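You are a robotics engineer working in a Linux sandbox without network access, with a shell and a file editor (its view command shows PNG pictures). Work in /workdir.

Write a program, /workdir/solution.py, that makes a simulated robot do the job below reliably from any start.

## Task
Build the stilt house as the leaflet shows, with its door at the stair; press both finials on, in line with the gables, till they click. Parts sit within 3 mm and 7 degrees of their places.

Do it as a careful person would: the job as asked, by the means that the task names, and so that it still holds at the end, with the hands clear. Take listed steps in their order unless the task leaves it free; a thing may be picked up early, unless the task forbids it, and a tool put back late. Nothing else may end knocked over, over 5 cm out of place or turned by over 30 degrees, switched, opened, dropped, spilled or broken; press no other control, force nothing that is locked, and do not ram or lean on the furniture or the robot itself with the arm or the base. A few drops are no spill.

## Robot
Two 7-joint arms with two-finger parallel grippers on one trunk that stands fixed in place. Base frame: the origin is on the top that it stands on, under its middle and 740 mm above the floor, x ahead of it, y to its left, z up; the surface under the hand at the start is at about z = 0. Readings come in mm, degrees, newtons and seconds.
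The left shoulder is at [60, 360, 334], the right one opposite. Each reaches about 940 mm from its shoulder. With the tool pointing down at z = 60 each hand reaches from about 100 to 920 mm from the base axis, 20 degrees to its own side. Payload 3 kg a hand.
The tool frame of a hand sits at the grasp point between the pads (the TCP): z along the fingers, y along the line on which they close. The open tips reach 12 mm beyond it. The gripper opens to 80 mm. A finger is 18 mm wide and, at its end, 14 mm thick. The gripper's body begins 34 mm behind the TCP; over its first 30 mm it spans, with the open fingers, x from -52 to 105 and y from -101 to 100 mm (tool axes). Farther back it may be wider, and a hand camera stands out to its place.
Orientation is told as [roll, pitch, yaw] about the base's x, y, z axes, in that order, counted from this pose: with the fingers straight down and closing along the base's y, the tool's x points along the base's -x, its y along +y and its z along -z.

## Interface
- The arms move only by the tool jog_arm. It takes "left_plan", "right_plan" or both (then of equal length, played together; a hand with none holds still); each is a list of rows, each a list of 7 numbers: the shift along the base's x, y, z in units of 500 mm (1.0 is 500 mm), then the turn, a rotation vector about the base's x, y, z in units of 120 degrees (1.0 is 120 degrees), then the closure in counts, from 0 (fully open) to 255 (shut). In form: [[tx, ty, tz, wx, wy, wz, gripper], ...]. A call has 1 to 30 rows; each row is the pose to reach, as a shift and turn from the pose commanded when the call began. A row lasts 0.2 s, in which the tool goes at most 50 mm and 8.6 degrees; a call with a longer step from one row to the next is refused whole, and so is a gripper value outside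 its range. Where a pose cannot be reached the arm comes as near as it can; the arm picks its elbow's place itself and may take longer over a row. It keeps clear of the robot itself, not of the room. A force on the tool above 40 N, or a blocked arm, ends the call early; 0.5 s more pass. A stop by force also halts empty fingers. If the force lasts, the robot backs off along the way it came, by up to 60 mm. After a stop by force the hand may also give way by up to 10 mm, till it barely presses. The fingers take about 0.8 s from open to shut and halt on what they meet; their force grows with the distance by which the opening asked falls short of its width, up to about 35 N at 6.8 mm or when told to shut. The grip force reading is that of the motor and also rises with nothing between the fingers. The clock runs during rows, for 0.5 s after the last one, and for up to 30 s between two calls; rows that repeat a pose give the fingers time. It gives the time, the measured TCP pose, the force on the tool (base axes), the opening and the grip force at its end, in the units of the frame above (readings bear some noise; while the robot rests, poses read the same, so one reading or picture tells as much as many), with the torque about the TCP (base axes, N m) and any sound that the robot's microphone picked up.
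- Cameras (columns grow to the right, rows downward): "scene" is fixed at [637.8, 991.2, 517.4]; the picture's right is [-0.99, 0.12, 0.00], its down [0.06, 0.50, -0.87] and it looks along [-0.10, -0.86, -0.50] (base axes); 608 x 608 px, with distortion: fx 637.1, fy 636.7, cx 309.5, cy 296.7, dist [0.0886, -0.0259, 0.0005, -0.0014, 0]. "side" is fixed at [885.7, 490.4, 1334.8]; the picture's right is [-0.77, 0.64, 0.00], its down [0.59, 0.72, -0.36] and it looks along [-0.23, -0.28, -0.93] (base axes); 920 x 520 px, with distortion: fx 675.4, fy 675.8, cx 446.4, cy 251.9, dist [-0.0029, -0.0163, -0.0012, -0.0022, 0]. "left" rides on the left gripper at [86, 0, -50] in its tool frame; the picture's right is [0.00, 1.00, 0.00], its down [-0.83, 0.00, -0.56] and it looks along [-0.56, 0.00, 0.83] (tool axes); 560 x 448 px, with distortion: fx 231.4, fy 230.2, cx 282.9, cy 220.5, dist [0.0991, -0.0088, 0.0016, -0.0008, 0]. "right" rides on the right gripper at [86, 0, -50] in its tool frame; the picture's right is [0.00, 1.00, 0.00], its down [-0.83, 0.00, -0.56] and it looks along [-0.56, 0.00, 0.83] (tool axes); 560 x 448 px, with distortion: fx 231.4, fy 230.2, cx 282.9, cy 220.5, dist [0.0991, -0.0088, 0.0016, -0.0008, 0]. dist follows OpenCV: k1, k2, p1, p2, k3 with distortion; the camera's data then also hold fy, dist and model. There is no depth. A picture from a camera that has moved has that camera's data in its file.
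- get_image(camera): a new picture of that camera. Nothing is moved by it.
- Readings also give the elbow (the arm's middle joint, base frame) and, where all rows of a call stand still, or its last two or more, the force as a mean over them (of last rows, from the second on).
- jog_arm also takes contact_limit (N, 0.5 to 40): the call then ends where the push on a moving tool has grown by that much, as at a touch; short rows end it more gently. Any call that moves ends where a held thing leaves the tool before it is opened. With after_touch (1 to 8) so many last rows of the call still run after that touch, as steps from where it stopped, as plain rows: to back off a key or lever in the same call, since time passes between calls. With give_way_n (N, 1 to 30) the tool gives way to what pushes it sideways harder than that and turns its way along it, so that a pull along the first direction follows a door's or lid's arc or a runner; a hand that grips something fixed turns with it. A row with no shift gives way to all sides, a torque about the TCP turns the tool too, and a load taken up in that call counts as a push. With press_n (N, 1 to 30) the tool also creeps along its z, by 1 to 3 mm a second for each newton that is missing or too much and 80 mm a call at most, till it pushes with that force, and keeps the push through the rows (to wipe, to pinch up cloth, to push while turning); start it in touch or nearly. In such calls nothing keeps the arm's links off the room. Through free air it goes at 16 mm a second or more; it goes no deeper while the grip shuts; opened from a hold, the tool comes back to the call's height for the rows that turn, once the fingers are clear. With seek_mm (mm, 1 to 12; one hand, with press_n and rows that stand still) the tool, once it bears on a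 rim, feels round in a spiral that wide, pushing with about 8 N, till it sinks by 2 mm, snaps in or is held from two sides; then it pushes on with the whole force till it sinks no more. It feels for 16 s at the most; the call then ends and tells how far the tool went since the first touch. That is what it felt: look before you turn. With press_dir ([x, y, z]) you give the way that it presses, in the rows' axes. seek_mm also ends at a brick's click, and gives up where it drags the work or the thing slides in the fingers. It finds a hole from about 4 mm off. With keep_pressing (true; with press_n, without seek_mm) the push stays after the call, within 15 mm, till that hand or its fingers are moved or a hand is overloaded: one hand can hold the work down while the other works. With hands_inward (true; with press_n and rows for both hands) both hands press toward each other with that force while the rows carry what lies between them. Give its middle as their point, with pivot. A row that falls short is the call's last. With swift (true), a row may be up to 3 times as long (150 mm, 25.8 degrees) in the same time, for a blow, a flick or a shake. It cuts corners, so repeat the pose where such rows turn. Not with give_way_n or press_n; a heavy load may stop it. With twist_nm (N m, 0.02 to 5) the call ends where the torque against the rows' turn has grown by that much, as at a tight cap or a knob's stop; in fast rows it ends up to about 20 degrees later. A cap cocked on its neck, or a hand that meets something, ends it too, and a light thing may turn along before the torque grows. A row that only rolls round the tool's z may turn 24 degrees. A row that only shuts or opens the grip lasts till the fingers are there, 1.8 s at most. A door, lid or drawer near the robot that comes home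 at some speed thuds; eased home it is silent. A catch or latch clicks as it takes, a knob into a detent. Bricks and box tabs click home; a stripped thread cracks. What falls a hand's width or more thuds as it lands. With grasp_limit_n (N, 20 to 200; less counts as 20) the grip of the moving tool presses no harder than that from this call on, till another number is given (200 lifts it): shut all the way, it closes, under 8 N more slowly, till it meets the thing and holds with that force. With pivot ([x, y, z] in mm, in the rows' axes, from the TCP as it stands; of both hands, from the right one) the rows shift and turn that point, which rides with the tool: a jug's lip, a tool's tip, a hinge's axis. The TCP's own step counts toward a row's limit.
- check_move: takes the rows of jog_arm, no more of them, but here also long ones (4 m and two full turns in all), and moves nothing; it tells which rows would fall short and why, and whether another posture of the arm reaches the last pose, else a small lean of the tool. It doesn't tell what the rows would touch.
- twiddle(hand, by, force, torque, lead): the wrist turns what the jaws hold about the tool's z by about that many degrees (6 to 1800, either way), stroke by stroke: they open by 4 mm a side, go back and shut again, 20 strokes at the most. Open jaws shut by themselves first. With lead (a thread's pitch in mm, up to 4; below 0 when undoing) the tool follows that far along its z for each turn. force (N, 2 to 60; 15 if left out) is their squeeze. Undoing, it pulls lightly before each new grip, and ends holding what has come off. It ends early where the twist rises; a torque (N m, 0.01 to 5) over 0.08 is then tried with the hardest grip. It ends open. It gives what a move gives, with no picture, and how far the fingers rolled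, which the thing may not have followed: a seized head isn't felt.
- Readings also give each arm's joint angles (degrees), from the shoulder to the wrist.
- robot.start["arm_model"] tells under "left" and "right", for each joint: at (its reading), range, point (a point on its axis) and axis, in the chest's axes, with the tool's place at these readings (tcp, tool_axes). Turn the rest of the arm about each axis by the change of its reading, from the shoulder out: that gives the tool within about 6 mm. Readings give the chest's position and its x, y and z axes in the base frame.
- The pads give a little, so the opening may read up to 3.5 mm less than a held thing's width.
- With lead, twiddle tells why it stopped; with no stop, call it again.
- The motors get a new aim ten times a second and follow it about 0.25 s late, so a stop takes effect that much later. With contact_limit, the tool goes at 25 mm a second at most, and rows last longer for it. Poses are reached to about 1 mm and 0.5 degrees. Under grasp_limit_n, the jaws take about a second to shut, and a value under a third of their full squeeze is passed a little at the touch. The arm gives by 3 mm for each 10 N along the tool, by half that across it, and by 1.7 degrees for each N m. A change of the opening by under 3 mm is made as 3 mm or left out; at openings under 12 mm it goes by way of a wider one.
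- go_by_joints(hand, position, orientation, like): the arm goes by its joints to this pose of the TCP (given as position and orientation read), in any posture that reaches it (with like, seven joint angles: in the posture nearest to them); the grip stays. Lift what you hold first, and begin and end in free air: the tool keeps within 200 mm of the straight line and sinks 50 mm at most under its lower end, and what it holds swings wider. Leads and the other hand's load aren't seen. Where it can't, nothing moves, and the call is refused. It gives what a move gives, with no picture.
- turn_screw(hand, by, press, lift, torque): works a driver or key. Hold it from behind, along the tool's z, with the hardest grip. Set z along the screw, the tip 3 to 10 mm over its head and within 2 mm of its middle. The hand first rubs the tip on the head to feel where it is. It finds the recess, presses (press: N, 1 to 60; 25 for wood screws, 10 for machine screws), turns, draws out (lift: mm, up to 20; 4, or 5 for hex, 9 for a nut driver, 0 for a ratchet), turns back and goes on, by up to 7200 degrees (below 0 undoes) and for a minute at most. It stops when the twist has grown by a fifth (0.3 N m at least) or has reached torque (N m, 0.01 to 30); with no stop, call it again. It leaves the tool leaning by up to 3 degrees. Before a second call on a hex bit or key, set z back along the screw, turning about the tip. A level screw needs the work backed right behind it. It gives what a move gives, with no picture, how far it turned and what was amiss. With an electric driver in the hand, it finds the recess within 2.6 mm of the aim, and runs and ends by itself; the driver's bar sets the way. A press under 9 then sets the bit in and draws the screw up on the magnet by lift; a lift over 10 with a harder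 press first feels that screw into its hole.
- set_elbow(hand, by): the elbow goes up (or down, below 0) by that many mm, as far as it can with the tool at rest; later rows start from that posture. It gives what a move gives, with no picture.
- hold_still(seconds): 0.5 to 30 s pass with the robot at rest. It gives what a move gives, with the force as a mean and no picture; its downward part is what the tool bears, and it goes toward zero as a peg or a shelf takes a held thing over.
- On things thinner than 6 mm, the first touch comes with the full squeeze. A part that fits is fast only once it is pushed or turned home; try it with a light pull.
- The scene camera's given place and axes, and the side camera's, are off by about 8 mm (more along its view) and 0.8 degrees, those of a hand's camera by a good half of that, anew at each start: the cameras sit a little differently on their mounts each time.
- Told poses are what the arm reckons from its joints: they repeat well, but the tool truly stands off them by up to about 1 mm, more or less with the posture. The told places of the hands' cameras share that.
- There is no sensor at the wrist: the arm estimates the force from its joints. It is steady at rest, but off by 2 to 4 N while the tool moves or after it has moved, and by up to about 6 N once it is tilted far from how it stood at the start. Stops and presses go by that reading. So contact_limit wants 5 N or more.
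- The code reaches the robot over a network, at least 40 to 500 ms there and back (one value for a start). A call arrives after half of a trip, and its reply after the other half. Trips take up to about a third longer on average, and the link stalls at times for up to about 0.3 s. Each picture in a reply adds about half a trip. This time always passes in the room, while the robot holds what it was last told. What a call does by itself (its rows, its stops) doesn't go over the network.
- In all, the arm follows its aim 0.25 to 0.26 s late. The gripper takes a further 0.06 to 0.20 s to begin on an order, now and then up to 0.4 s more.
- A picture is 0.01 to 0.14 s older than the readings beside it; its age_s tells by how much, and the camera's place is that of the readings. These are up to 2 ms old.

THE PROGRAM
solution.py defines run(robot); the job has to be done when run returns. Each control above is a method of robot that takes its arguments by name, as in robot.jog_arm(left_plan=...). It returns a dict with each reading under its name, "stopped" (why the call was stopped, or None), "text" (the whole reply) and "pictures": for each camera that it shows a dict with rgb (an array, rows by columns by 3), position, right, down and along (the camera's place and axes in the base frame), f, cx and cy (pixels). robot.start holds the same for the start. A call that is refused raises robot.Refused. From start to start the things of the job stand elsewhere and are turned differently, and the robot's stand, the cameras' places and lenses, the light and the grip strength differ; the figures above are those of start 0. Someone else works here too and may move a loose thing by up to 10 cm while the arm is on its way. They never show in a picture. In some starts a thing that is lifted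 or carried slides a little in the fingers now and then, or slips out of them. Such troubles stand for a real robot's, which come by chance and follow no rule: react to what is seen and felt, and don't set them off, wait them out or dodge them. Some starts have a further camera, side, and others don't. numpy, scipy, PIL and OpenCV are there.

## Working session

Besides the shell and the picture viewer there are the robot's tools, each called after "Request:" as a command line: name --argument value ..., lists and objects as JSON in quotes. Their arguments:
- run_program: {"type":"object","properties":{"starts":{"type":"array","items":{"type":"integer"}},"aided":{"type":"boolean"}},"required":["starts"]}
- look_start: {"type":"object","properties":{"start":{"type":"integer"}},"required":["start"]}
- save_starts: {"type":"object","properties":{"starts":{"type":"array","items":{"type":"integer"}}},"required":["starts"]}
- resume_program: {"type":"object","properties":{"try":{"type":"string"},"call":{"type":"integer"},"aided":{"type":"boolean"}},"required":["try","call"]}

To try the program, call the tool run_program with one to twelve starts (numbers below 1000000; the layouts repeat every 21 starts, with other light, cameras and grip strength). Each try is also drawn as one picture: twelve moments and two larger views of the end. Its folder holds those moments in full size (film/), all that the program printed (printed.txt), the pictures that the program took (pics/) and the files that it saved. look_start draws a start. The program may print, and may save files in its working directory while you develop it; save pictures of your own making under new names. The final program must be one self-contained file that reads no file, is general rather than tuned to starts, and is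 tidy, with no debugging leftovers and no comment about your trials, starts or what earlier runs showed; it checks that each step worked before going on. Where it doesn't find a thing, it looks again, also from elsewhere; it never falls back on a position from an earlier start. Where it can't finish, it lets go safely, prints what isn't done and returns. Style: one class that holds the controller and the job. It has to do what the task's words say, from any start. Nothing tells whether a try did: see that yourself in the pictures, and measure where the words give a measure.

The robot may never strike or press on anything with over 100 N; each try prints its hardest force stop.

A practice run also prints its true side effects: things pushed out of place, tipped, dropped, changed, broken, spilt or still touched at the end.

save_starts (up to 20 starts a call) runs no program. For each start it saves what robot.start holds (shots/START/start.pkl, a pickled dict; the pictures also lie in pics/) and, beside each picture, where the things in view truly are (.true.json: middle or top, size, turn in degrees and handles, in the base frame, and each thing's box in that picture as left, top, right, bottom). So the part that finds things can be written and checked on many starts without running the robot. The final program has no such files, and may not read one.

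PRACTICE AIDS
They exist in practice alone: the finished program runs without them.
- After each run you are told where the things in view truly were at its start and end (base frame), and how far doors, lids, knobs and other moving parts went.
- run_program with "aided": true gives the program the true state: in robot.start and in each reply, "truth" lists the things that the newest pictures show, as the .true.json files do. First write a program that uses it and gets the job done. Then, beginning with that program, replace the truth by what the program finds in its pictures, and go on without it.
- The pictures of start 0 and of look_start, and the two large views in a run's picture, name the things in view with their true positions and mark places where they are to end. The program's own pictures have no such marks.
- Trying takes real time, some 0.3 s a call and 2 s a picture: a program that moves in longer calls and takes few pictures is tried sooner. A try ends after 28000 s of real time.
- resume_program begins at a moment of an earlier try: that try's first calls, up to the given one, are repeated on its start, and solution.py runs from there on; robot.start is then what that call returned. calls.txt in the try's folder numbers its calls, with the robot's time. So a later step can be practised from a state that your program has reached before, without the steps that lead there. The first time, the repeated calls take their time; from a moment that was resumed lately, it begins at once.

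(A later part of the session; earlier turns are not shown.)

Request:
run_program --starts '[138,139,140,141,142,143,144,145,146,147,148,149]'

```text
start 138: the program ran to its end; ended at 875 s after 445 calls; force stops 0; side effects: none; picture: runs/033_start138/film.png
truly, at the start (base frame, mm): garden board middle [561.0, 109.0, 9.0], turned -83.0 degrees; stilt middle [592.0, -245.0, 42.0], turned 90.0 degrees; stilt middle [544.0, -245.0, 42.0], turned 90.0 degrees; stilt middle [496.0, -245.0, 42.0], turned 90.0 degrees; stilt middle [448.0, -245.0, 42.0], turned 90.0 degrees; house floor middle [649.0, 366.0, 18.0], turned -20.0 degrees; window wall middle [558.0, -110.0, 37.0], turned 90.0 degrees; door wall middle [613.0, -110.0, 37.0], turned 90.0 degrees; gable middle [503.0, -110.0, 58.0], turned 90.0 degrees; gable middle [448.0, -110.0, 58.0], turned 90.0 degrees; tiled stair middle [673.0, 578.0, 29.0], turned -141.0 degrees; model jar middle [547.0, 533.0, 17.0], turned -144.0 degrees; house roof middle [464.0, 315.0, 45.0], turned 89.0 degrees; crossed finial middle [260.0, 481.0, 8.0], turned -63.0 degrees; crossed finial middle [329.0, 377.0, 8.0], turned -157.0 degrees; leaflet middle [207.0, 31.0, 133.0], turned 97.0 degrees
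truly, at the end (base frame, mm): garden board middle [562.0, 110.0, 9.0], turned -83.0 degrees; stilt middle [600.0, 159.0, 41.0], turned 97.0 degrees; stilt middle [611.0, 71.0, 42.0], turned 97.0 degrees; stilt middle [559.0, 153.0, 42.0], turned 97.0 degrees; stilt middle [570.0, 66.0, 41.0], turned 97.0 degrees; house floor middle [585.0, 113.0, 84.0], turned -83.0 degrees; window wall middle [621.0, 117.0, 95.0], turned 97.0 degrees; door wall middle [550.0, 108.0, 95.0], turned 97.0 degrees; gable middle [578.0, 171.0, 116.0], turned -173.0 degrees; gable middle [593.0, 53.0, 116.0], turned 7.0 degrees; tiled stair middle [509.0, 103.0, 42.0], turned -83.0 degrees; model jar middle [507.0, 56.0, 30.0], turned -139.0 degrees; house roof middle [585.0, 113.0, 151.0], turned -83.0 degrees; crossed finial middle [578.0, 170.0, 205.0], turned 97.0 degrees; crossed finial middle [593.0, 57.0, 205.0], turned -82.0 degrees
Trying again: the window wall has left the fingers.
END clock 875 cpu 111 real 1320 calls 445
MISHAPS [('window wall', 1)] OPEN []

start 139: the program ran to its end; ended at 1429 s after 692 calls; force stops 1, the hardest at 40 N; side effects: none; picture: runs/033_start139/film.png
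truly, at the start (base frame, mm): garden board middle [511.0, 95.0, 9.0], turned 88.0 degrees; stilt middle [592.0, -245.0, 42.0], turned 90.0 degrees; stilt middle [544.0, -245.0, 42.0], turned 90.0 degrees; stilt middle [496.0, -245.0, 42.0], turned 90.0 degrees; stilt middle [448.0, -245.0, 42.0], turned 90.0 degrees; house floor middle [664.0, 320.0, 18.0], turned 142.0 degrees; window wall middle [558.0, -110.0, 37.0], turned 90.0 degrees; door wall middle [613.0, -110.0, 37.0], turned 90.0 degrees; gable middle [503.0, -110.0, 58.0], turned 90.0 degrees; gable middle [448.0, -110.0, 58.0], turned 90.0 degrees; tiled stair middle [691.0, 533.0, 29.0], turned 42.0 degrees; model jar middle [392.0, 469.0, 17.0], turned 106.0 degrees; house roof middle [471.0, 334.0, 45.0], turned -133.0 degrees; crossed finial middle [249.0, 334.0, 8.0], turned 151.0 degrees; crossed finial middle [447.0, 477.0, 8.0], turned 53.0 degrees; leaflet middle [237.0, 70.0, 133.0], turned 91.0 degrees
truly, at the end (base frame, mm): garden board middle [509.0, 95.0, 9.0], turned 87.0 degrees; stilt middle [464.0, 53.0, 42.0], turned 87.0 degrees; stilt middle [468.0, 141.0, 41.0], turned 87.0 degrees; stilt middle [506.0, 51.0, 42.0], turned 87.0 degrees; stilt middle [510.0, 139.0, 42.0], turned -93.0 degrees; house floor middle [487.0, 96.0, 84.0], turned 87.0 degrees; window wall middle [451.0, 97.0, 95.0], turned 87.0 degrees; door wall middle [522.0, 94.0, 95.0], turned -93.0 degrees; gable middle [484.0, 37.0, 116.0], turned -3.0 degrees; gable middle [490.0, 156.0, 116.0], turned -3.0 degrees; tiled stair middle [563.0, 92.0, 42.0], turned 87.0 degrees; model jar middle [574.0, 139.0, 30.0], turned -74.0 degrees; house roof middle [487.0, 97.0, 151.0], turned 87.0 degrees; crossed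 finial middle [490.0, 154.0, 205.0], turned 88.0 degrees; crossed finial middle [484.0, 40.0, 205.0], turned -93.0 degrees
Trying again: the stilt has left the fingers.
Trying again: the window wall has left the fingers.
Trying again: the door wall has left the fingers.
Trying again: the door wall had to be drawn out.
Trying again: the gable has left the fingers.
Trying again: the gable had to be drawn out.
Trying again: the gable had to be drawn out.
Trying again: the jar has left the fingers.
Trying again: the stair has left the fingers.
Trying again: the roof has left the fingers.
END clock 1429 cpu 220 real 1856 calls 691
MISHAPS [('stilt', 1), ('window wall', 1), ('door wall', 2), ('gable', 3), ('jar', 1), ('stair', 1), ('roof', 1)] OPEN []

start 140: the program ran to its end; ended at 1039 s after 545 calls; force stops 0; side effects: none; picture: runs/033_start140/film.png
truly, at the start (base frame, mm): garden board middle [634.0, 82.0, 9.0], turned 3.0 degrees; stilt middle [592.0, -245.0, 42.0], turned 90.0 degrees; stilt middle [544.0, -245.0, 42.0], turned 90.0 degrees; stilt middle [496.0, -245.0, 42.0], turned 90.0 degrees; stilt middle [448.0, -245.0, 42.0], turned 90.0 degrees; house floor middle [630.0, 421.0, 18.0], turned 31.0 degrees; window wall middle [558.0, -110.0, 37.0], turned 90.0 degrees; door wall middle [613.0, -110.0, 37.0], turned 90.0 degrees; gable middle [503.0, -110.0, 58.0], turned 90.0 degrees; gable middle [448.0, -110.0, 58.0], turned 90.0 degrees; tiled stair middle [286.0, 453.0, 29.0], turned 15.0 degrees; model jar middle [632.0, 225.0, 17.0], turned -90.0 degrees; house roof middle [460.0, 315.0, 45.0], turned 87.0 degrees; crossed finial middle [486.0, 136.0, 8.0], turned 171.0 degrees; crossed finial middle [302.0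, 376.0, 8.0], turned 39.0 degrees
truly, at the end (base frame, mm): garden board middle [634.0, 82.0, 9.0], turned 3.0 degrees; stilt middle [678.0, 86.0, 42.0], turned -177.0 degrees; stilt middle [588.0, 124.0, 42.0], turned 93.0 degrees; stilt middle [676.0, 129.0, 41.0], turned 93.0 degrees; stilt middle [590.0, 82.0, 42.0], turned -177.0 degrees; house floor middle [633.0, 105.0, 84.0], turned 3.0 degrees; window wall middle [631.0, 141.0, 95.0], turned -177.0 degrees; door wall middle [635.0, 70.0, 95.0], turned -177.0 degrees; gable middle [574.0, 102.0, 116.0], turned 93.0 degrees; gable middle [693.0, 109.0, 116.0], turned 93.0 degrees; tiled stair middle [637.0, 29.0, 42.0], turned 3.0 degrees; model jar middle [684.0, 22.0, 30.0], turned 36.0 degrees; house roof middle [635.0, 105.0, 151.0], turned 3.0 degrees; crossed finial middle [692.0, 109.0, 205.0], turned 3.0 degrees; crossed finial middle [578.0, 102.0, 205.0], turned -177.0 degrees
Trying again: the stilt has left the fingers.
Trying again: the floor is not where it was.
Trying again: the jar has left the fingers.
Trying again: the stair has left the fingers.
Trying again: the finial has left the fingers.
END clock 1039 cpu 154 real 1487 calls 545
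MISHAPS [('stilt', 1), ('floor', 1), ('jar', 1), ('stair', 1), ('finial', 1)] OPEN []

start 141: the program ran to its end; ended at 1228 s after 609 calls; force stops 0; side effects: none; picture: runs/033_start141/film.png
truly, at the start (base frame, mm): garden board middle [551.0, 65.0, 9.0], turned 5.0 degrees; stilt middle [592.0, -245.0, 42.0], turned 90.0 degrees; stilt middle [544.0, -245.0, 42.0], turned 90.0 degrees; stilt middle [496.0, -245.0, 42.0], turned 90.0 degrees; stilt middle [448.0, -245.0, 42.0], turned 90.0 degrees; house floor middle [656.0, 509.0, 18.0], turned -84.0 degrees; window wall middle [558.0, -110.0, 37.0], turned 90.0 degrees; door wall middle [613.0, -110.0, 37.0], turned 90.0 degrees; gable middle [503.0, -110.0, 58.0], turned 90.0 degrees; gable middle [448.0, -110.0, 58.0], turned 90.0 degrees; tiled stair middle [713.0, 342.0, 29.0], turned 80.0 degrees; model jar middle [283.0, 291.0, 17.0], turned -135.0 degrees; house roof middle [574.0, 317.0, 45.0], turned 87.0 degrees; crossed finial middle [411.0, 478.0, 8.0], turned 3.0 degrees; crossed finial middle [234.0, 442.0, 8.0], turned -28.0 degrees; leaflet middle [246.0, -2.0, 133.0], turned 86.0 degrees
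truly, at the end (base frame, mm): garden board middle [553.0, 65.0, 9.0], turned 6.0 degrees; stilt middle [597.0, 71.0, 42.0], turned 6.0 degrees; stilt middle [505.0, 105.0, 42.0], turned 95.0 degrees; stilt middle [593.0, 113.0, 41.0], turned 95.0 degrees; stilt middle [509.0, 63.0, 42.0], turned -175.0 degrees; house floor middle [551.0, 88.0, 84.0], turned 5.0 degrees; window wall middle [548.0, 123.0, 95.0], turned -175.0 degrees; door wall middle [555.0, 53.0, 95.0], turned 5.0 degrees; gable middle [492.0, 82.0, 116.0], turned 95.0 degrees; gable middle [610.0, 93.0, 116.0], turned 95.0 degrees; tiled stair middle [558.0, 12.0, 42.0], turned 5.0 degrees; model jar middle [606.0, 8.0, 30.0], turned 132.0 degrees; house roof middle [552.0, 87.0, 151.0], turned 5.0 degrees; crossed finial middle [608.0, 92.0, 205.0], turned -174.0 degrees; crossed finial middle [495.0, 83.0, 205.0], turned -175.0 degrees
Trying again: the stilt has left the fingers.
Trying again: the stilt had to be laid down as it hung.
Trying again: the window wall has left the fingers.
Trying again: the gable has left the fingers.
Trying again: the finial has left the fingers.
END clock 1228 cpu 167 real 1709 calls 609
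MISHAPS [('stilt', 1), ('stilt', 1), ('window wall', 1), ('gable', 1), ('finial', 1)] OPEN []

start 142: the program ran to its end; ended at 1240 s after 666 calls; force stops 0; side effects: none; picture: runs/033_start142/film.png
truly, at the start (base frame, mm): garden board middle [523.0, 101.0, 9.0], turned -170.0 degrees; stilt middle [592.0, -245.0, 42.0], turned 90.0 degrees; stilt middle [544.0, -245.0, 42.0], turned 90.0 degrees; stilt middle [496.0, -245.0, 42.0], turned 90.0 degrees; stilt middle [448.0, -245.0, 42.0], turned 90.0 degrees; house floor middle [646.0, 444.0, 18.0], turned 126.0 degrees; window wall middle [558.0, -110.0, 37.0], turned 90.0 degrees; door wall middle [613.0, -110.0, 37.0], turned 90.0 degrees; gable middle [503.0, -110.0, 58.0], turned 90.0 degrees; gable middle [448.0, -110.0, 58.0], turned 90.0 degrees; tiled stair middle [518.0, 477.0, 29.0], turned -134.0 degrees; model jar middle [452.0, 537.0, 17.0], turned -107.0 degrees; house roof middle [461.0, 349.0, 45.0], turned 89.0 degrees; crossed finial middle [305.0, 371.0, 8.0], turned -137.0 degrees; crossed finial middle [632.0, 265.0, 8.0], turned 71.0 degrees; leaflet middle [274.0, 113.0, 133.0], turned 89.0 degrees
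truly, at the end (base frame, mm): garden board middle [523.0, 100.0, 9.0], turned -170.0 degrees; stilt middle [574.0, 64.0, 41.0], turned 100.0 degrees; stilt middle [487.0, 50.0, 42.0], turned 99.0 degrees; stilt middle [567.0, 106.0, 42.0], turned -171.0 degrees; stilt middle [480.0, 91.0, 41.0], turned 9.0 degrees; house floor middle [527.0, 78.0, 84.0], turned -170.0 degrees; window wall middle [534.0, 43.0, 95.0], turned 10.0 degrees; door wall middle [522.0, 113.0, 95.0], turned -170.0 degrees; gable middle [468.0, 68.0, 116.0], turned 100.0 degrees; gable middle [586.0, 88.0, 116.0], turned 100.0 degrees; tiled stair middle [514.0, 153.0, 42.0], turned -170.0 degrees; model jar middle [467.0, 154.0, 30.0], turned 3.0 degrees; house roof middle [526.0, 78.0, 151.0], turned 10.0 degrees; crossed finial middle [470.0, 68.0, 205.0], turned 10.0 degrees; crossed finial middle [582.0, 87.0, 205.0], turned 10.0 degrees; leaflet middle [274.0, 113.0, 133.0], turned 89.0 degrees
Trying again: the stilt has left the fingers.
Trying again: the stilt has left the fingers.
Trying again: the gable has left the fingers.
Trying again: the jar has left the fingers.
Trying again: the jar had to be laid down as it hung.
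Trying again: the roof has left the fingers.
Trying again: the finial has left the fingers.
END clock 1240 cpu 189 real 1769 calls 666
MISHAPS [('stilt', 2), ('gable', 1), ('jar', 2), ('roof', 1), ('finial', 1)] OPEN []

start 143: the program ran to its end; ended at 1092 s after 581 calls; force stops 0; side effects: none; picture: runs/033_start143/film.png
truly, at the start (base frame, mm): garden board middle [619.0, 81.0, 9.0], turned 165.0 degrees; stilt middle [592.0, -245.0, 42.0], turned 90.0 degrees; stilt middle [544.0, -245.0, 42.0], turned 90.0 degrees; stilt middle [496.0, -245.0, 42.0], turned 90.0 degrees; stilt middle [448.0, -245.0, 42.0], turned 90.0 degrees; house floor middle [616.0, 313.0, 18.0], turned -168.0 degrees; window wall middle [558.0, -110.0, 37.0], turned 90.0 degrees; door wall middle [613.0, -110.0, 37.0], turned 90.0 degrees; gable middle [503.0, -110.0, 58.0], turned 90.0 degrees; gable middle [448.0, -110.0, 58.0], turned 90.0 degrees; tiled stair middle [420.0, 472.0, 29.0], turned -96.0 degrees; model jar middle [527.0, 510.0, 17.0], turned 175.0 degrees; house roof middle [433.0, 312.0, 45.0], turned -61.0 degrees; crossed finial middle [588.0, 428.0, 8.0], turned 48.0 degrees; crossed finial middle [429.0, 119.0, 8.0], turned -87.0 degrees
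truly, at the end (base frame, mm): garden board middle [622.0, 82.0, 9.0], turned 164.0 degrees; stilt middle [653.0, 27.0, 41.0], turned 74.0 degrees; stilt middle [568.0, 51.0, 42.0], turned 74.0 degrees; stilt middle [664.0, 68.0, 42.0], turned 164.0 degrees; stilt middle [579.0, 91.0, 41.0], turned 165.0 degrees; house floor middle [616.0, 60.0, 84.0], turned 165.0 degrees; window wall middle [607.0, 25.0, 95.0], turned 165.0 degrees; door wall middle [626.0, 94.0, 95.0], turned -15.0 degrees; gable middle [673.0, 44.0, 116.0], turned 75.0 degrees; gable middle [559.0, 75.0, 116.0], turned -105.0 degrees; tiled stair middle [636.0, 134.0, 42.0], turned 164.0 degrees; model jar middle [594.0, 154.0, 30.0], turned 110.0 degrees; house roof middle [616.0, 60.0, 151.0], turned 165.0 degrees; crossed finial middle [561.0, 75.0, 205.0], turned 165.0 degrees; crossed finial middle [671.0, 45.0, 205.0], turned -16.0 degrees
Trying again: the gable has left the fingers.
Trying again: the gable had to be drawn out.
Trying again: the jar has left the fingers.
Trying again: the roof has left the fingers.
Trying again: the finial has left the fingers.
END clock 1092 cpu 141 real 1579 calls 581
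MISHAPS [('gable', 2), ('jar', 1), ('roof', 1), ('finial', 1)] OPEN []

start 144: the program ran to its end; ended at 1351 s after 617 calls; force stops 0; side effects: none; picture: runs/033_start144/film.png
truly, at the start (base frame, mm): garden board middle [486.0, 65.0, 9.0], turned 3.0 degrees; stilt middle [592.0, -245.0, 42.0], turned 90.0 degrees; stilt middle [544.0, -245.0, 42.0], turned 90.0 degrees; stilt middle [496.0, -245.0, 42.0], turned 90.0 degrees; stilt middle [448.0, -245.0, 42.0], turned 90.0 degrees; house floor middle [541.0, 288.0, 18.0], turned -34.0 degrees; window wall middle [558.0, -110.0, 37.0], turned 90.0 degrees; door wall middle [613.0, -110.0, 37.0], turned 90.0 degrees; gable middle [503.0, -110.0, 58.0], turned 90.0 degrees; gable middle [448.0, -110.0, 58.0], turned 90.0 degrees; tiled stair middle [482.0, 536.0, 29.0], turned -102.0 degrees; model jar middle [407.0, 294.0, 17.0], turned 41.0 degrees; house roof middle [624.0, 500.0, 45.0], turned -65.0 degrees; crossed finial middle [337.0, 382.0, 8.0], turned -103.0 degrees; crossed finial middle [260.0, 453.0, 8.0], turned -148.0 degrees; leaflet middle [265.0, 40.0, 133.0], turned 91.0 degrees
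truly, at the end (base frame, mm): garden board middle [491.0, 66.0, 9.0], turned 3.0 degrees; stilt middle [445.0, 108.0, 42.0], turned 92.0 degrees; stilt middle [534.0, 112.0, 41.0], turned 93.0 degrees; stilt middle [535.0, 70.0, 42.0], turned 93.0 degrees; stilt middle [447.0, 66.0, 41.0], turned -178.0 degrees; house floor middle [490.0, 89.0, 84.0], turned 2.0 degrees; window wall middle [489.0, 125.0, 95.0], turned -178.0 degrees; door wall middle [492.0, 54.0, 95.0], turned -178.0 degrees; gable middle [431.0, 88.0, 116.0], turned 92.0 degrees; gable middle [550.0, 91.0, 116.0], turned 92.0 degrees; tiled stair middle [494.0, 13.0, 42.0], turned 3.0 degrees; model jar middle [541.0, 6.0, 30.0], turned -179.0 degrees; house roof middle [489.0, 89.0, 151.0], turned 2.0 degrees; crossed finial middle [500.0, 180.0, 8.0], turned -159.0 degrees; crossed finial middle [432.0, 88.0, 205.0], turned 1.0 degrees
Trying again: the stilt has left the fingers.
Trying again: the door wall has left the fingers.
Trying again: the door wall had to be drawn out.
Trying again: the jar has left the fingers.
Trying again: the stair has left the fingers.
Trying again: the finial has left the fingers.
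Trying again: the finial cannot be gripped.
Trying again: the finial cannot be gripped.
Not done, since the finial cannot be gripped. Not in place: finial.
END clock 1351 cpu 198 real 1794 calls 617
MISHAPS [('stilt', 1), ('door wall', 2), ('jar', 1), ('stair', 1), ('finial', 1), ('finial', 12)] OPEN ['finial']

start 145: the program ran to its end; ended at 638 s after 342 calls; force stops 0; side effects: hut jar on the floor; picture: runs/033_start145/film.png
truly, at the start (base frame, mm): garden board middle [452.0, 136.0, 9.0], turned 11.0 degrees; stilt middle [492.0, -195.0, 42.0], turned 90.0 degrees; stilt middle [444.0, -195.0, 42.0], turned 90.0 degrees; stilt middle [396.0, -195.0, 42.0], turned 90.0 degrees; stilt middle [348.0, -195.0, 42.0], turned 90.0 degrees; house floor middle [513.0, 345.0, 18.0], turned 96.0 degrees; window wall middle [458.0, -60.0, 37.0], turned 90.0 degrees; door wall middle [513.0, -60.0, 37.0], turned 90.0 degrees; gable middle [403.0, -60.0, 58.0], turned 90.0 degrees; gable middle [348.0, -60.0, 58.0], turned 90.0 degrees; tiled stair middle [547.0, 595.0, 29.0], turned -131.0 degrees; model jar middle [167.0, 576.0, 17.0], turned -120.0 degrees; house roof middle [369.0, 382.0, 45.0], turned -102.0 degrees; crossed finial middle [499.0, 507.0, 8.0], turned -16.0 degrees; crossed finial middle [222.0, 344.0, 8.0], turned 18.0 degrees; leaflet middle [207.0, 48.0, 133.0], turned 92.0 degrees
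truly, at the end (base frame, mm): garden board middle [453.0, 138.0, 9.0], turned 10.0 degrees; stilt middle [402.0, 173.0, 42.0], turned 100.0 degrees; stilt middle [489.0, 189.0, 42.0], turned 100.0 degrees; stilt middle [410.0, 132.0, 42.0], turned -170.0 degrees; stilt middle [496.0, 147.0, 42.0], turned 10.0 degrees; house floor middle [450.0, 160.0, 84.0], turned -170.0 degrees; window wall middle [444.0, 195.0, 95.0], turned -170.0 degrees; door wall middle [456.0, 125.0, 95.0], turned -170.0 degrees; gable middle [392.0, 149.0, 116.0], turned 100.0 degrees; gable middle [509.0, 170.0, 116.0], turned 100.0 degrees; tiled stair middle [547.0, 595.0, 29.0], turned -131.0 degrees; model jar middle [110.0, 986.0, -726.0], turned -145.0 degrees; house roof middle [369.0, 382.0, 45.0], turned -102.0 degrees; crossed finial middle [499.0, 507.0, 8.0], turned -16.0 degrees; crossed finial middle [222.0, 344.0, 8.0], turned 18.0 degrees
Trying again: the stilt has left the fingers.
Trying again: the jar has left the fingers.
Not done, since the jar is not found again. Not in place: jar, stair, roof, finial, finial.
END clock 638 cpu 103 real 953 calls 342
MISHAPS [('stilt', 1), ('jar', 1)] OPEN ['jar', 'stair', 'roof', 'finial', 'finial']

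start 146: the program ran to its end; ended at 1048 s after 523 calls; force stops 0; side effects: none; picture: runs/033_start146/film.png
truly, at the start (base frame, mm): garden board middle [557.0, 94.0, 9.0], turned 80.0 degrees; stilt middle [592.0, -245.0, 42.0], turned 90.0 degrees; stilt middle [544.0, -245.0, 42.0], turned 90.0 degrees; stilt middle [496.0, -245.0, 42.0], turned 90.0 degrees; stilt middle [448.0, -245.0, 42.0], turned 90.0 degrees; house floor middle [646.0, 300.0, 18.0], turned 27.0 degrees; window wall middle [558.0, -110.0, 37.0], turned 90.0 degrees; door wall middle [613.0, -110.0, 37.0], turned 90.0 degrees; gable middle [503.0, -110.0, 58.0], turned 90.0 degrees; gable middle [448.0, -110.0, 58.0], turned 90.0 degrees; tiled stair middle [671.0, 521.0, 29.0], turned -2.0 degrees; model jar middle [367.0, 478.0, 17.0], turned -84.0 degrees; house roof middle [469.0, 336.0, 45.0], turned 86.0 degrees; crossed finial middle [519.0, 512.0, 8.0], turned 58.0 degrees; crossed finial middle [633.0, 435.0, 8.0], turned -29.0 degrees; leaflet middle [242.0, 156.0, 133.0], turned 86.0 degrees
truly, at the end (base frame, mm): garden board middle [557.0, 94.0, 9.0], turned 80.0 degrees; stilt middle [507.0, 58.0, 41.0], turned -100.0 degrees; stilt middle [522.0, 145.0, 42.0], turned 81.0 degrees; stilt middle [548.0, 51.0, 42.0], turned -100.0 degrees; stilt middle [563.0, 138.0, 42.0], turned -100.0 degrees; house floor middle [534.0, 98.0, 84.0], turned -100.0 degrees; window wall middle [500.0, 104.0, 95.0], turned 80.0 degrees; door wall middle [569.0, 92.0, 95.0], turned 80.0 degrees; gable middle [525.0, 40.0, 116.0], turned -10.0 degrees; gable middle [545.0, 157.0, 116.0], turned 170.0 degrees; tiled stair middle [610.0, 85.0, 42.0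], turned 80.0 degrees; model jar middle [627.0, 131.0, 30.0], turned 12.0 degrees; house roof middle [534.0, 97.0, 151.0], turned -100.0 degrees; crossed finial middle [544.0, 153.0, 205.0], turned 81.0 degrees; crossed finial middle [525.0, 41.0, 205.0], turned 80.0 degrees; leaflet middle [242.0, 156.0, 133.0], turned 86.0 degrees
Trying again: the door wall has left the fingers.
Trying again: the jar has left the fingers.
Trying again: the stair has left the fingers.
Trying again: the finial has left the fingers.
END clock 1048 cpu 125 real 1474 calls 523
MISHAPS [('door wall', 1), ('jar', 1), ('stair', 1), ('finial', 1)] OPEN []

start 147: the program ran to its end; ended at 1430 s after 670 calls; force stops 0; side effects: none; picture: runs/033_start147/film.png
truly, at the start (base frame, mm): garden board middle [557.0, 97.0, 9.0], turned -162.0 degrees; stilt middle [592.0, -245.0, 42.0], turned 90.0 degrees; stilt middle [544.0, -245.0, 42.0], turned 90.0 degrees; stilt middle [496.0, -245.0, 42.0], turned 90.0 degrees; stilt middle [448.0, -245.0, 42.0], turned 90.0 degrees; house floor middle [618.0, 347.0, 18.0], turned 59.0 degrees; window wall middle [558.0, -110.0, 37.0], turned 90.0 degrees; door wall middle [613.0, -110.0, 37.0], turned 90.0 degrees; gable middle [503.0, -110.0, 58.0], turned 90.0 degrees; gable middle [448.0, -110.0, 58.0], turned 90.0 degrees; tiled stair middle [703.0, 481.0, 29.0], turned 53.0 degrees; model jar middle [622.0, 570.0, 17.0], turned -62.0 degrees; house roof middle [447.0, 314.0, 45.0], turned 90.0 degrees; crossed finial middle [426.0, 436.0, 8.0], turned -115.0 degrees; crossed finial middle [316.0, 353.0, 8.0], turned 172.0 degrees; leaflet middle [224.0, 53.0, 133.0], turned 102.0 degrees
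truly, at the end (base frame, mm): garden board middle [558.0, 97.0, 9.0], turned -162.0 degrees; stilt middle [614.0, 69.0, 42.0], turned 108.0 degrees; stilt middle [516.0, 81.0, 41.0], turned 18.0 degrees; stilt middle [530.0, 41.0, 41.0], turned 108.0 degrees; stilt middle [600.0, 109.0, 42.0], turned 18.0 degrees; house floor middle [565.0, 75.0, 84.0], turned 18.0 degrees; window wall middle [576.0, 42.0, 95.0], turned 18.0 degrees; door wall middle [554.0, 109.0, 95.0], turned 18.0 degrees; gable middle [621.0, 94.0, 116.0], turned 108.0 degrees; gable middle [507.0, 57.0, 116.0], turned 108.0 degrees; tiled stair middle [541.0, 148.0, 42.0], turned -162.0 degrees; model jar middle [493.0, 141.0, 30.0], turned -178.0 degrees; house roof middle [563.0, 75.0, 151.0], turned 18.0 degrees; crossed finial middle [617.0, 93.0, 205.0], turned 18.0 degrees; crossed finial middle [509.0, 57.0, 205.0], turned -162.0 degrees
Trying again: the stilt has left the fingers.
Trying again: the window wall has left the fingers.
Trying again: the door wall has left the fingers.
Trying again: the gable has left the fingers.
Trying again: the jar has left the fingers.
Trying again: the jar has slid too far in the fingers.
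Trying again: the stair has left the fingers.
Trying again: the stair is not where it was.
END clock 1430 cpu 205 real 1865 calls 670
MISHAPS [('stilt', 1), ('window wall', 1), ('door wall', 1), ('gable', 1), ('jar', 2), ('stair', 2)] OPEN []

start 148: the program ran to its end; ended at 495 s after 277 calls; force stops 0; side effects: hut jar on the floor; picture: runs/033_start148/film.png
truly, at the start (base frame, mm): garden board middle [519.0, 75.0, 9.0], turned -91.0 degrees; stilt middle [592.0, -245.0, 42.0], turned 90.0 degrees; stilt middle [544.0, -245.0, 42.0], turned 90.0 degrees; stilt middle [496.0, -245.0, 42.0], turned 90.0 degrees; stilt middle [448.0, -245.0, 42.0], turned 90.0 degrees; house floor middle [644.0, 275.0, 18.0], turned -1.0 degrees; window wall middle [558.0, -110.0, 37.0], turned 90.0 degrees; door wall middle [613.0, -110.0, 37.0], turned 90.0 degrees; gable middle [503.0, -110.0, 58.0], turned 90.0 degrees; gable middle [448.0, -110.0, 58.0], turned 90.0 degrees; tiled stair middle [446.0, 569.0, 29.0], turned 52.0 degrees; model jar middle [324.0, 386.0, 17.0], turned -50.0 degrees; house roof middle [464.0, 355.0, 45.0], turned 79.0 degrees; crossed finial middle [638.0, 508.0, 8.0], turned 103.0 degrees; crossed finial middle [324.0, 461.0, 8.0], turned -37.0 degrees
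truly, at the end (base frame, mm): garden board middle [519.0, 75.0, 9.0], turned -91.0 degrees; stilt middle [563.0, 118.0, 42.0], turned -91.0 degrees; stilt middle [562.0, 30.0, 42.0], turned -91.0 degrees; stilt middle [521.0, 119.0, 42.0], turned -91.0 degrees; stilt middle [520.0, 31.0, 42.0], turned 89.0 degrees; house floor middle [542.0, 75.0, 84.0], turned -91.0 degrees; window wall middle [578.0, 74.0, 95.0], turned 89.0 degrees; door wall middle [507.0, 76.0, 95.0], turned 89.0 degrees; gable middle [543.0, 135.0, 116.0], turned 179.0 degrees; gable middle [541.0, 15.0, 116.0], turned -1.0 degrees; tiled stair middle [446.0, 569.0, 29.0], turned 52.0 degrees; model jar middle [1309.0, -730.0, -726.0], turned -117.0 degrees; house roof middle [463.0, 355.0, 45.0], turned 79.0 degrees; crossed finial middle [638.0, 508.0, 8.0], turned 103.0 degrees; crossed finial middle [324.0, 461.0, 8.0], turned -37.0 degrees
Trying again: the jar has left the fingers.
Not done, since the jar is not found again. Not in place: jar, stair, roof, finial, finial.
END clock 495 cpu 83 real 725 calls 277
MISHAPS [('jar', 1)] OPEN ['jar', 'stair', 'roof', 'finial', 'finial']

start 149: the program ran to its end; ended at 1012 s after 543 calls; force stops 0; side effects: hut finial0 on the floor; picture: runs/033_start149/film.png
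truly, at the start (base frame, mm): garden board middle [596.0, 83.0, 9.0], turned -177.0 degrees; stilt middle [592.0, -245.0, 42.0], turned 90.0 degrees; stilt middle [544.0, -245.0, 42.0], turned 90.0 degrees; stilt middle [496.0, -245.0, 42.0], turned 90.0 degrees; stilt middle [448.0, -245.0, 42.0], turned 90.0 degrees; house floor middle [454.0, 576.0, 18.0], turned -166.0 degrees; window wall middle [558.0, -110.0, 37.0], turned 90.0 degrees; door wall middle [613.0, -110.0, 37.0], turned 90.0 degrees; gable middle [503.0, -110.0, 58.0], turned 90.0 degrees; gable middle [448.0, -110.0, 58.0], turned 90.0 degrees; tiled stair middle [681.0, 505.0, 29.0], turned -171.0 degrees; model jar middle [328.0, 324.0, 17.0], turned -153.0 degrees; house roof middle [488.0, 315.0, 45.0], turned -12.0 degrees; crossed finial middle [683.0, 262.0, 8.0], turned 32.0 degrees; crossed finial middle [659.0, 414.0, 8.0], turned -72.0 degrees; leaflet middle [213.0, 33.0, 133.0], turned 94.0 degrees
truly, at the end (base frame, mm): garden board middle [596.0, 83.0, 9.0], turned -177.0 degrees; stilt middle [642.0, 41.0, 42.0], turned -87.0 degrees; stilt middle [554.0, 37.0, 42.0], turned -87.0 degrees; stilt middle [640.0, 83.0, 42.0], turned -177.0 degrees; stilt middle [552.0, 79.0, 42.0], turned -177.0 degrees; house floor middle [597.0, 60.0, 84.0], turned -177.0 degrees; window wall middle [599.0, 24.0, 95.0], turned 3.0 degrees; door wall middle [596.0, 95.0, 95.0], turned 3.0 degrees; gable middle [538.0, 58.0, 116.0], turned 93.0 degrees; gable middle [657.0, 62.0, 116.0], turned 93.0 degrees; tiled stair middle [594.0, 137.0, 42.0], turned -177.0 degrees; model jar middle [546.0, 143.0, 30.0], turned 116.0 degrees; house roof middle [597.0, 60.0, 151.0], turned 2.0 degrees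; crossed finial middle [1879.0, -238.0, -734.0], turned 0.0 degrees; crossed finial middle [659.0, 414.0, 8.0], turned -72.0 degrees
Trying again: the stilt has left the fingers.
Trying again: the floor is not where it was.
Trying again: the window wall has left the fingers.
Trying again: the jar has left the fingers.
Trying again: the jar has left the fingers.
Trying again: the roof has left the fingers.
Trying again: the roof has left the fingers.
Trying again: the finial has left the fingers.
Not done, since the finial is not found again. Not in place: finial, finial.
END clock 1012 cpu 171 real 1347 calls 543
MISHAPS [('stilt', 1), ('floor', 1), ('window wall', 1), ('jar', 2), ('roof', 2), ('finial', 1)] OPEN ['finial', 'finial']
```

```bash
cd /workdir; ls; wc -l src/*; cat dev/build.sh; ls runs | tail -30
```

```text
dev
pics
runs
shots
solution.py
src
start0
v
    66 src/p0_head.py
    74 src/p1_geometry.py
   246 src/p2_shapes.py
   124 src/p3_arm.py
    70 src/p4_motion.py
   235 src/p5_views.py
   225 src/p6_search.py
   220 src/p7_room.py
   438 src/p8_plan.py
   222 src/p90_stock.py
   316 src/p91_handle.py
   218 src/p92_job.py
  2454 total
#!/bin/bash
# build.sh final | dev ["extra python" | file]
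cd /workdir
cat $(ls src/p*.py | LC_ALL=C sort) > solution.py
if [ "$1" != final ]; then cat dev/harness.py >> solution.py; if [ -f "$2" ]; then cat "$2" >> solution.py; else echo -e "$2" >> solution.py; fi; fi
python -c "import solution"
029_start29
029_start30
029_start31
029_start32
030_start21
031_start21
032_start126
032_start127
032_start128
032_start129
032_start130
032_start131
032_start132
032_start133
032_start134
032_start135
032_start136
032_start137
033_start138
033_start139
033_start140
033_start141
033_start142
033_start143
033_start144
033_start145
033_start146
033_start147
033_start148
033_start149
```

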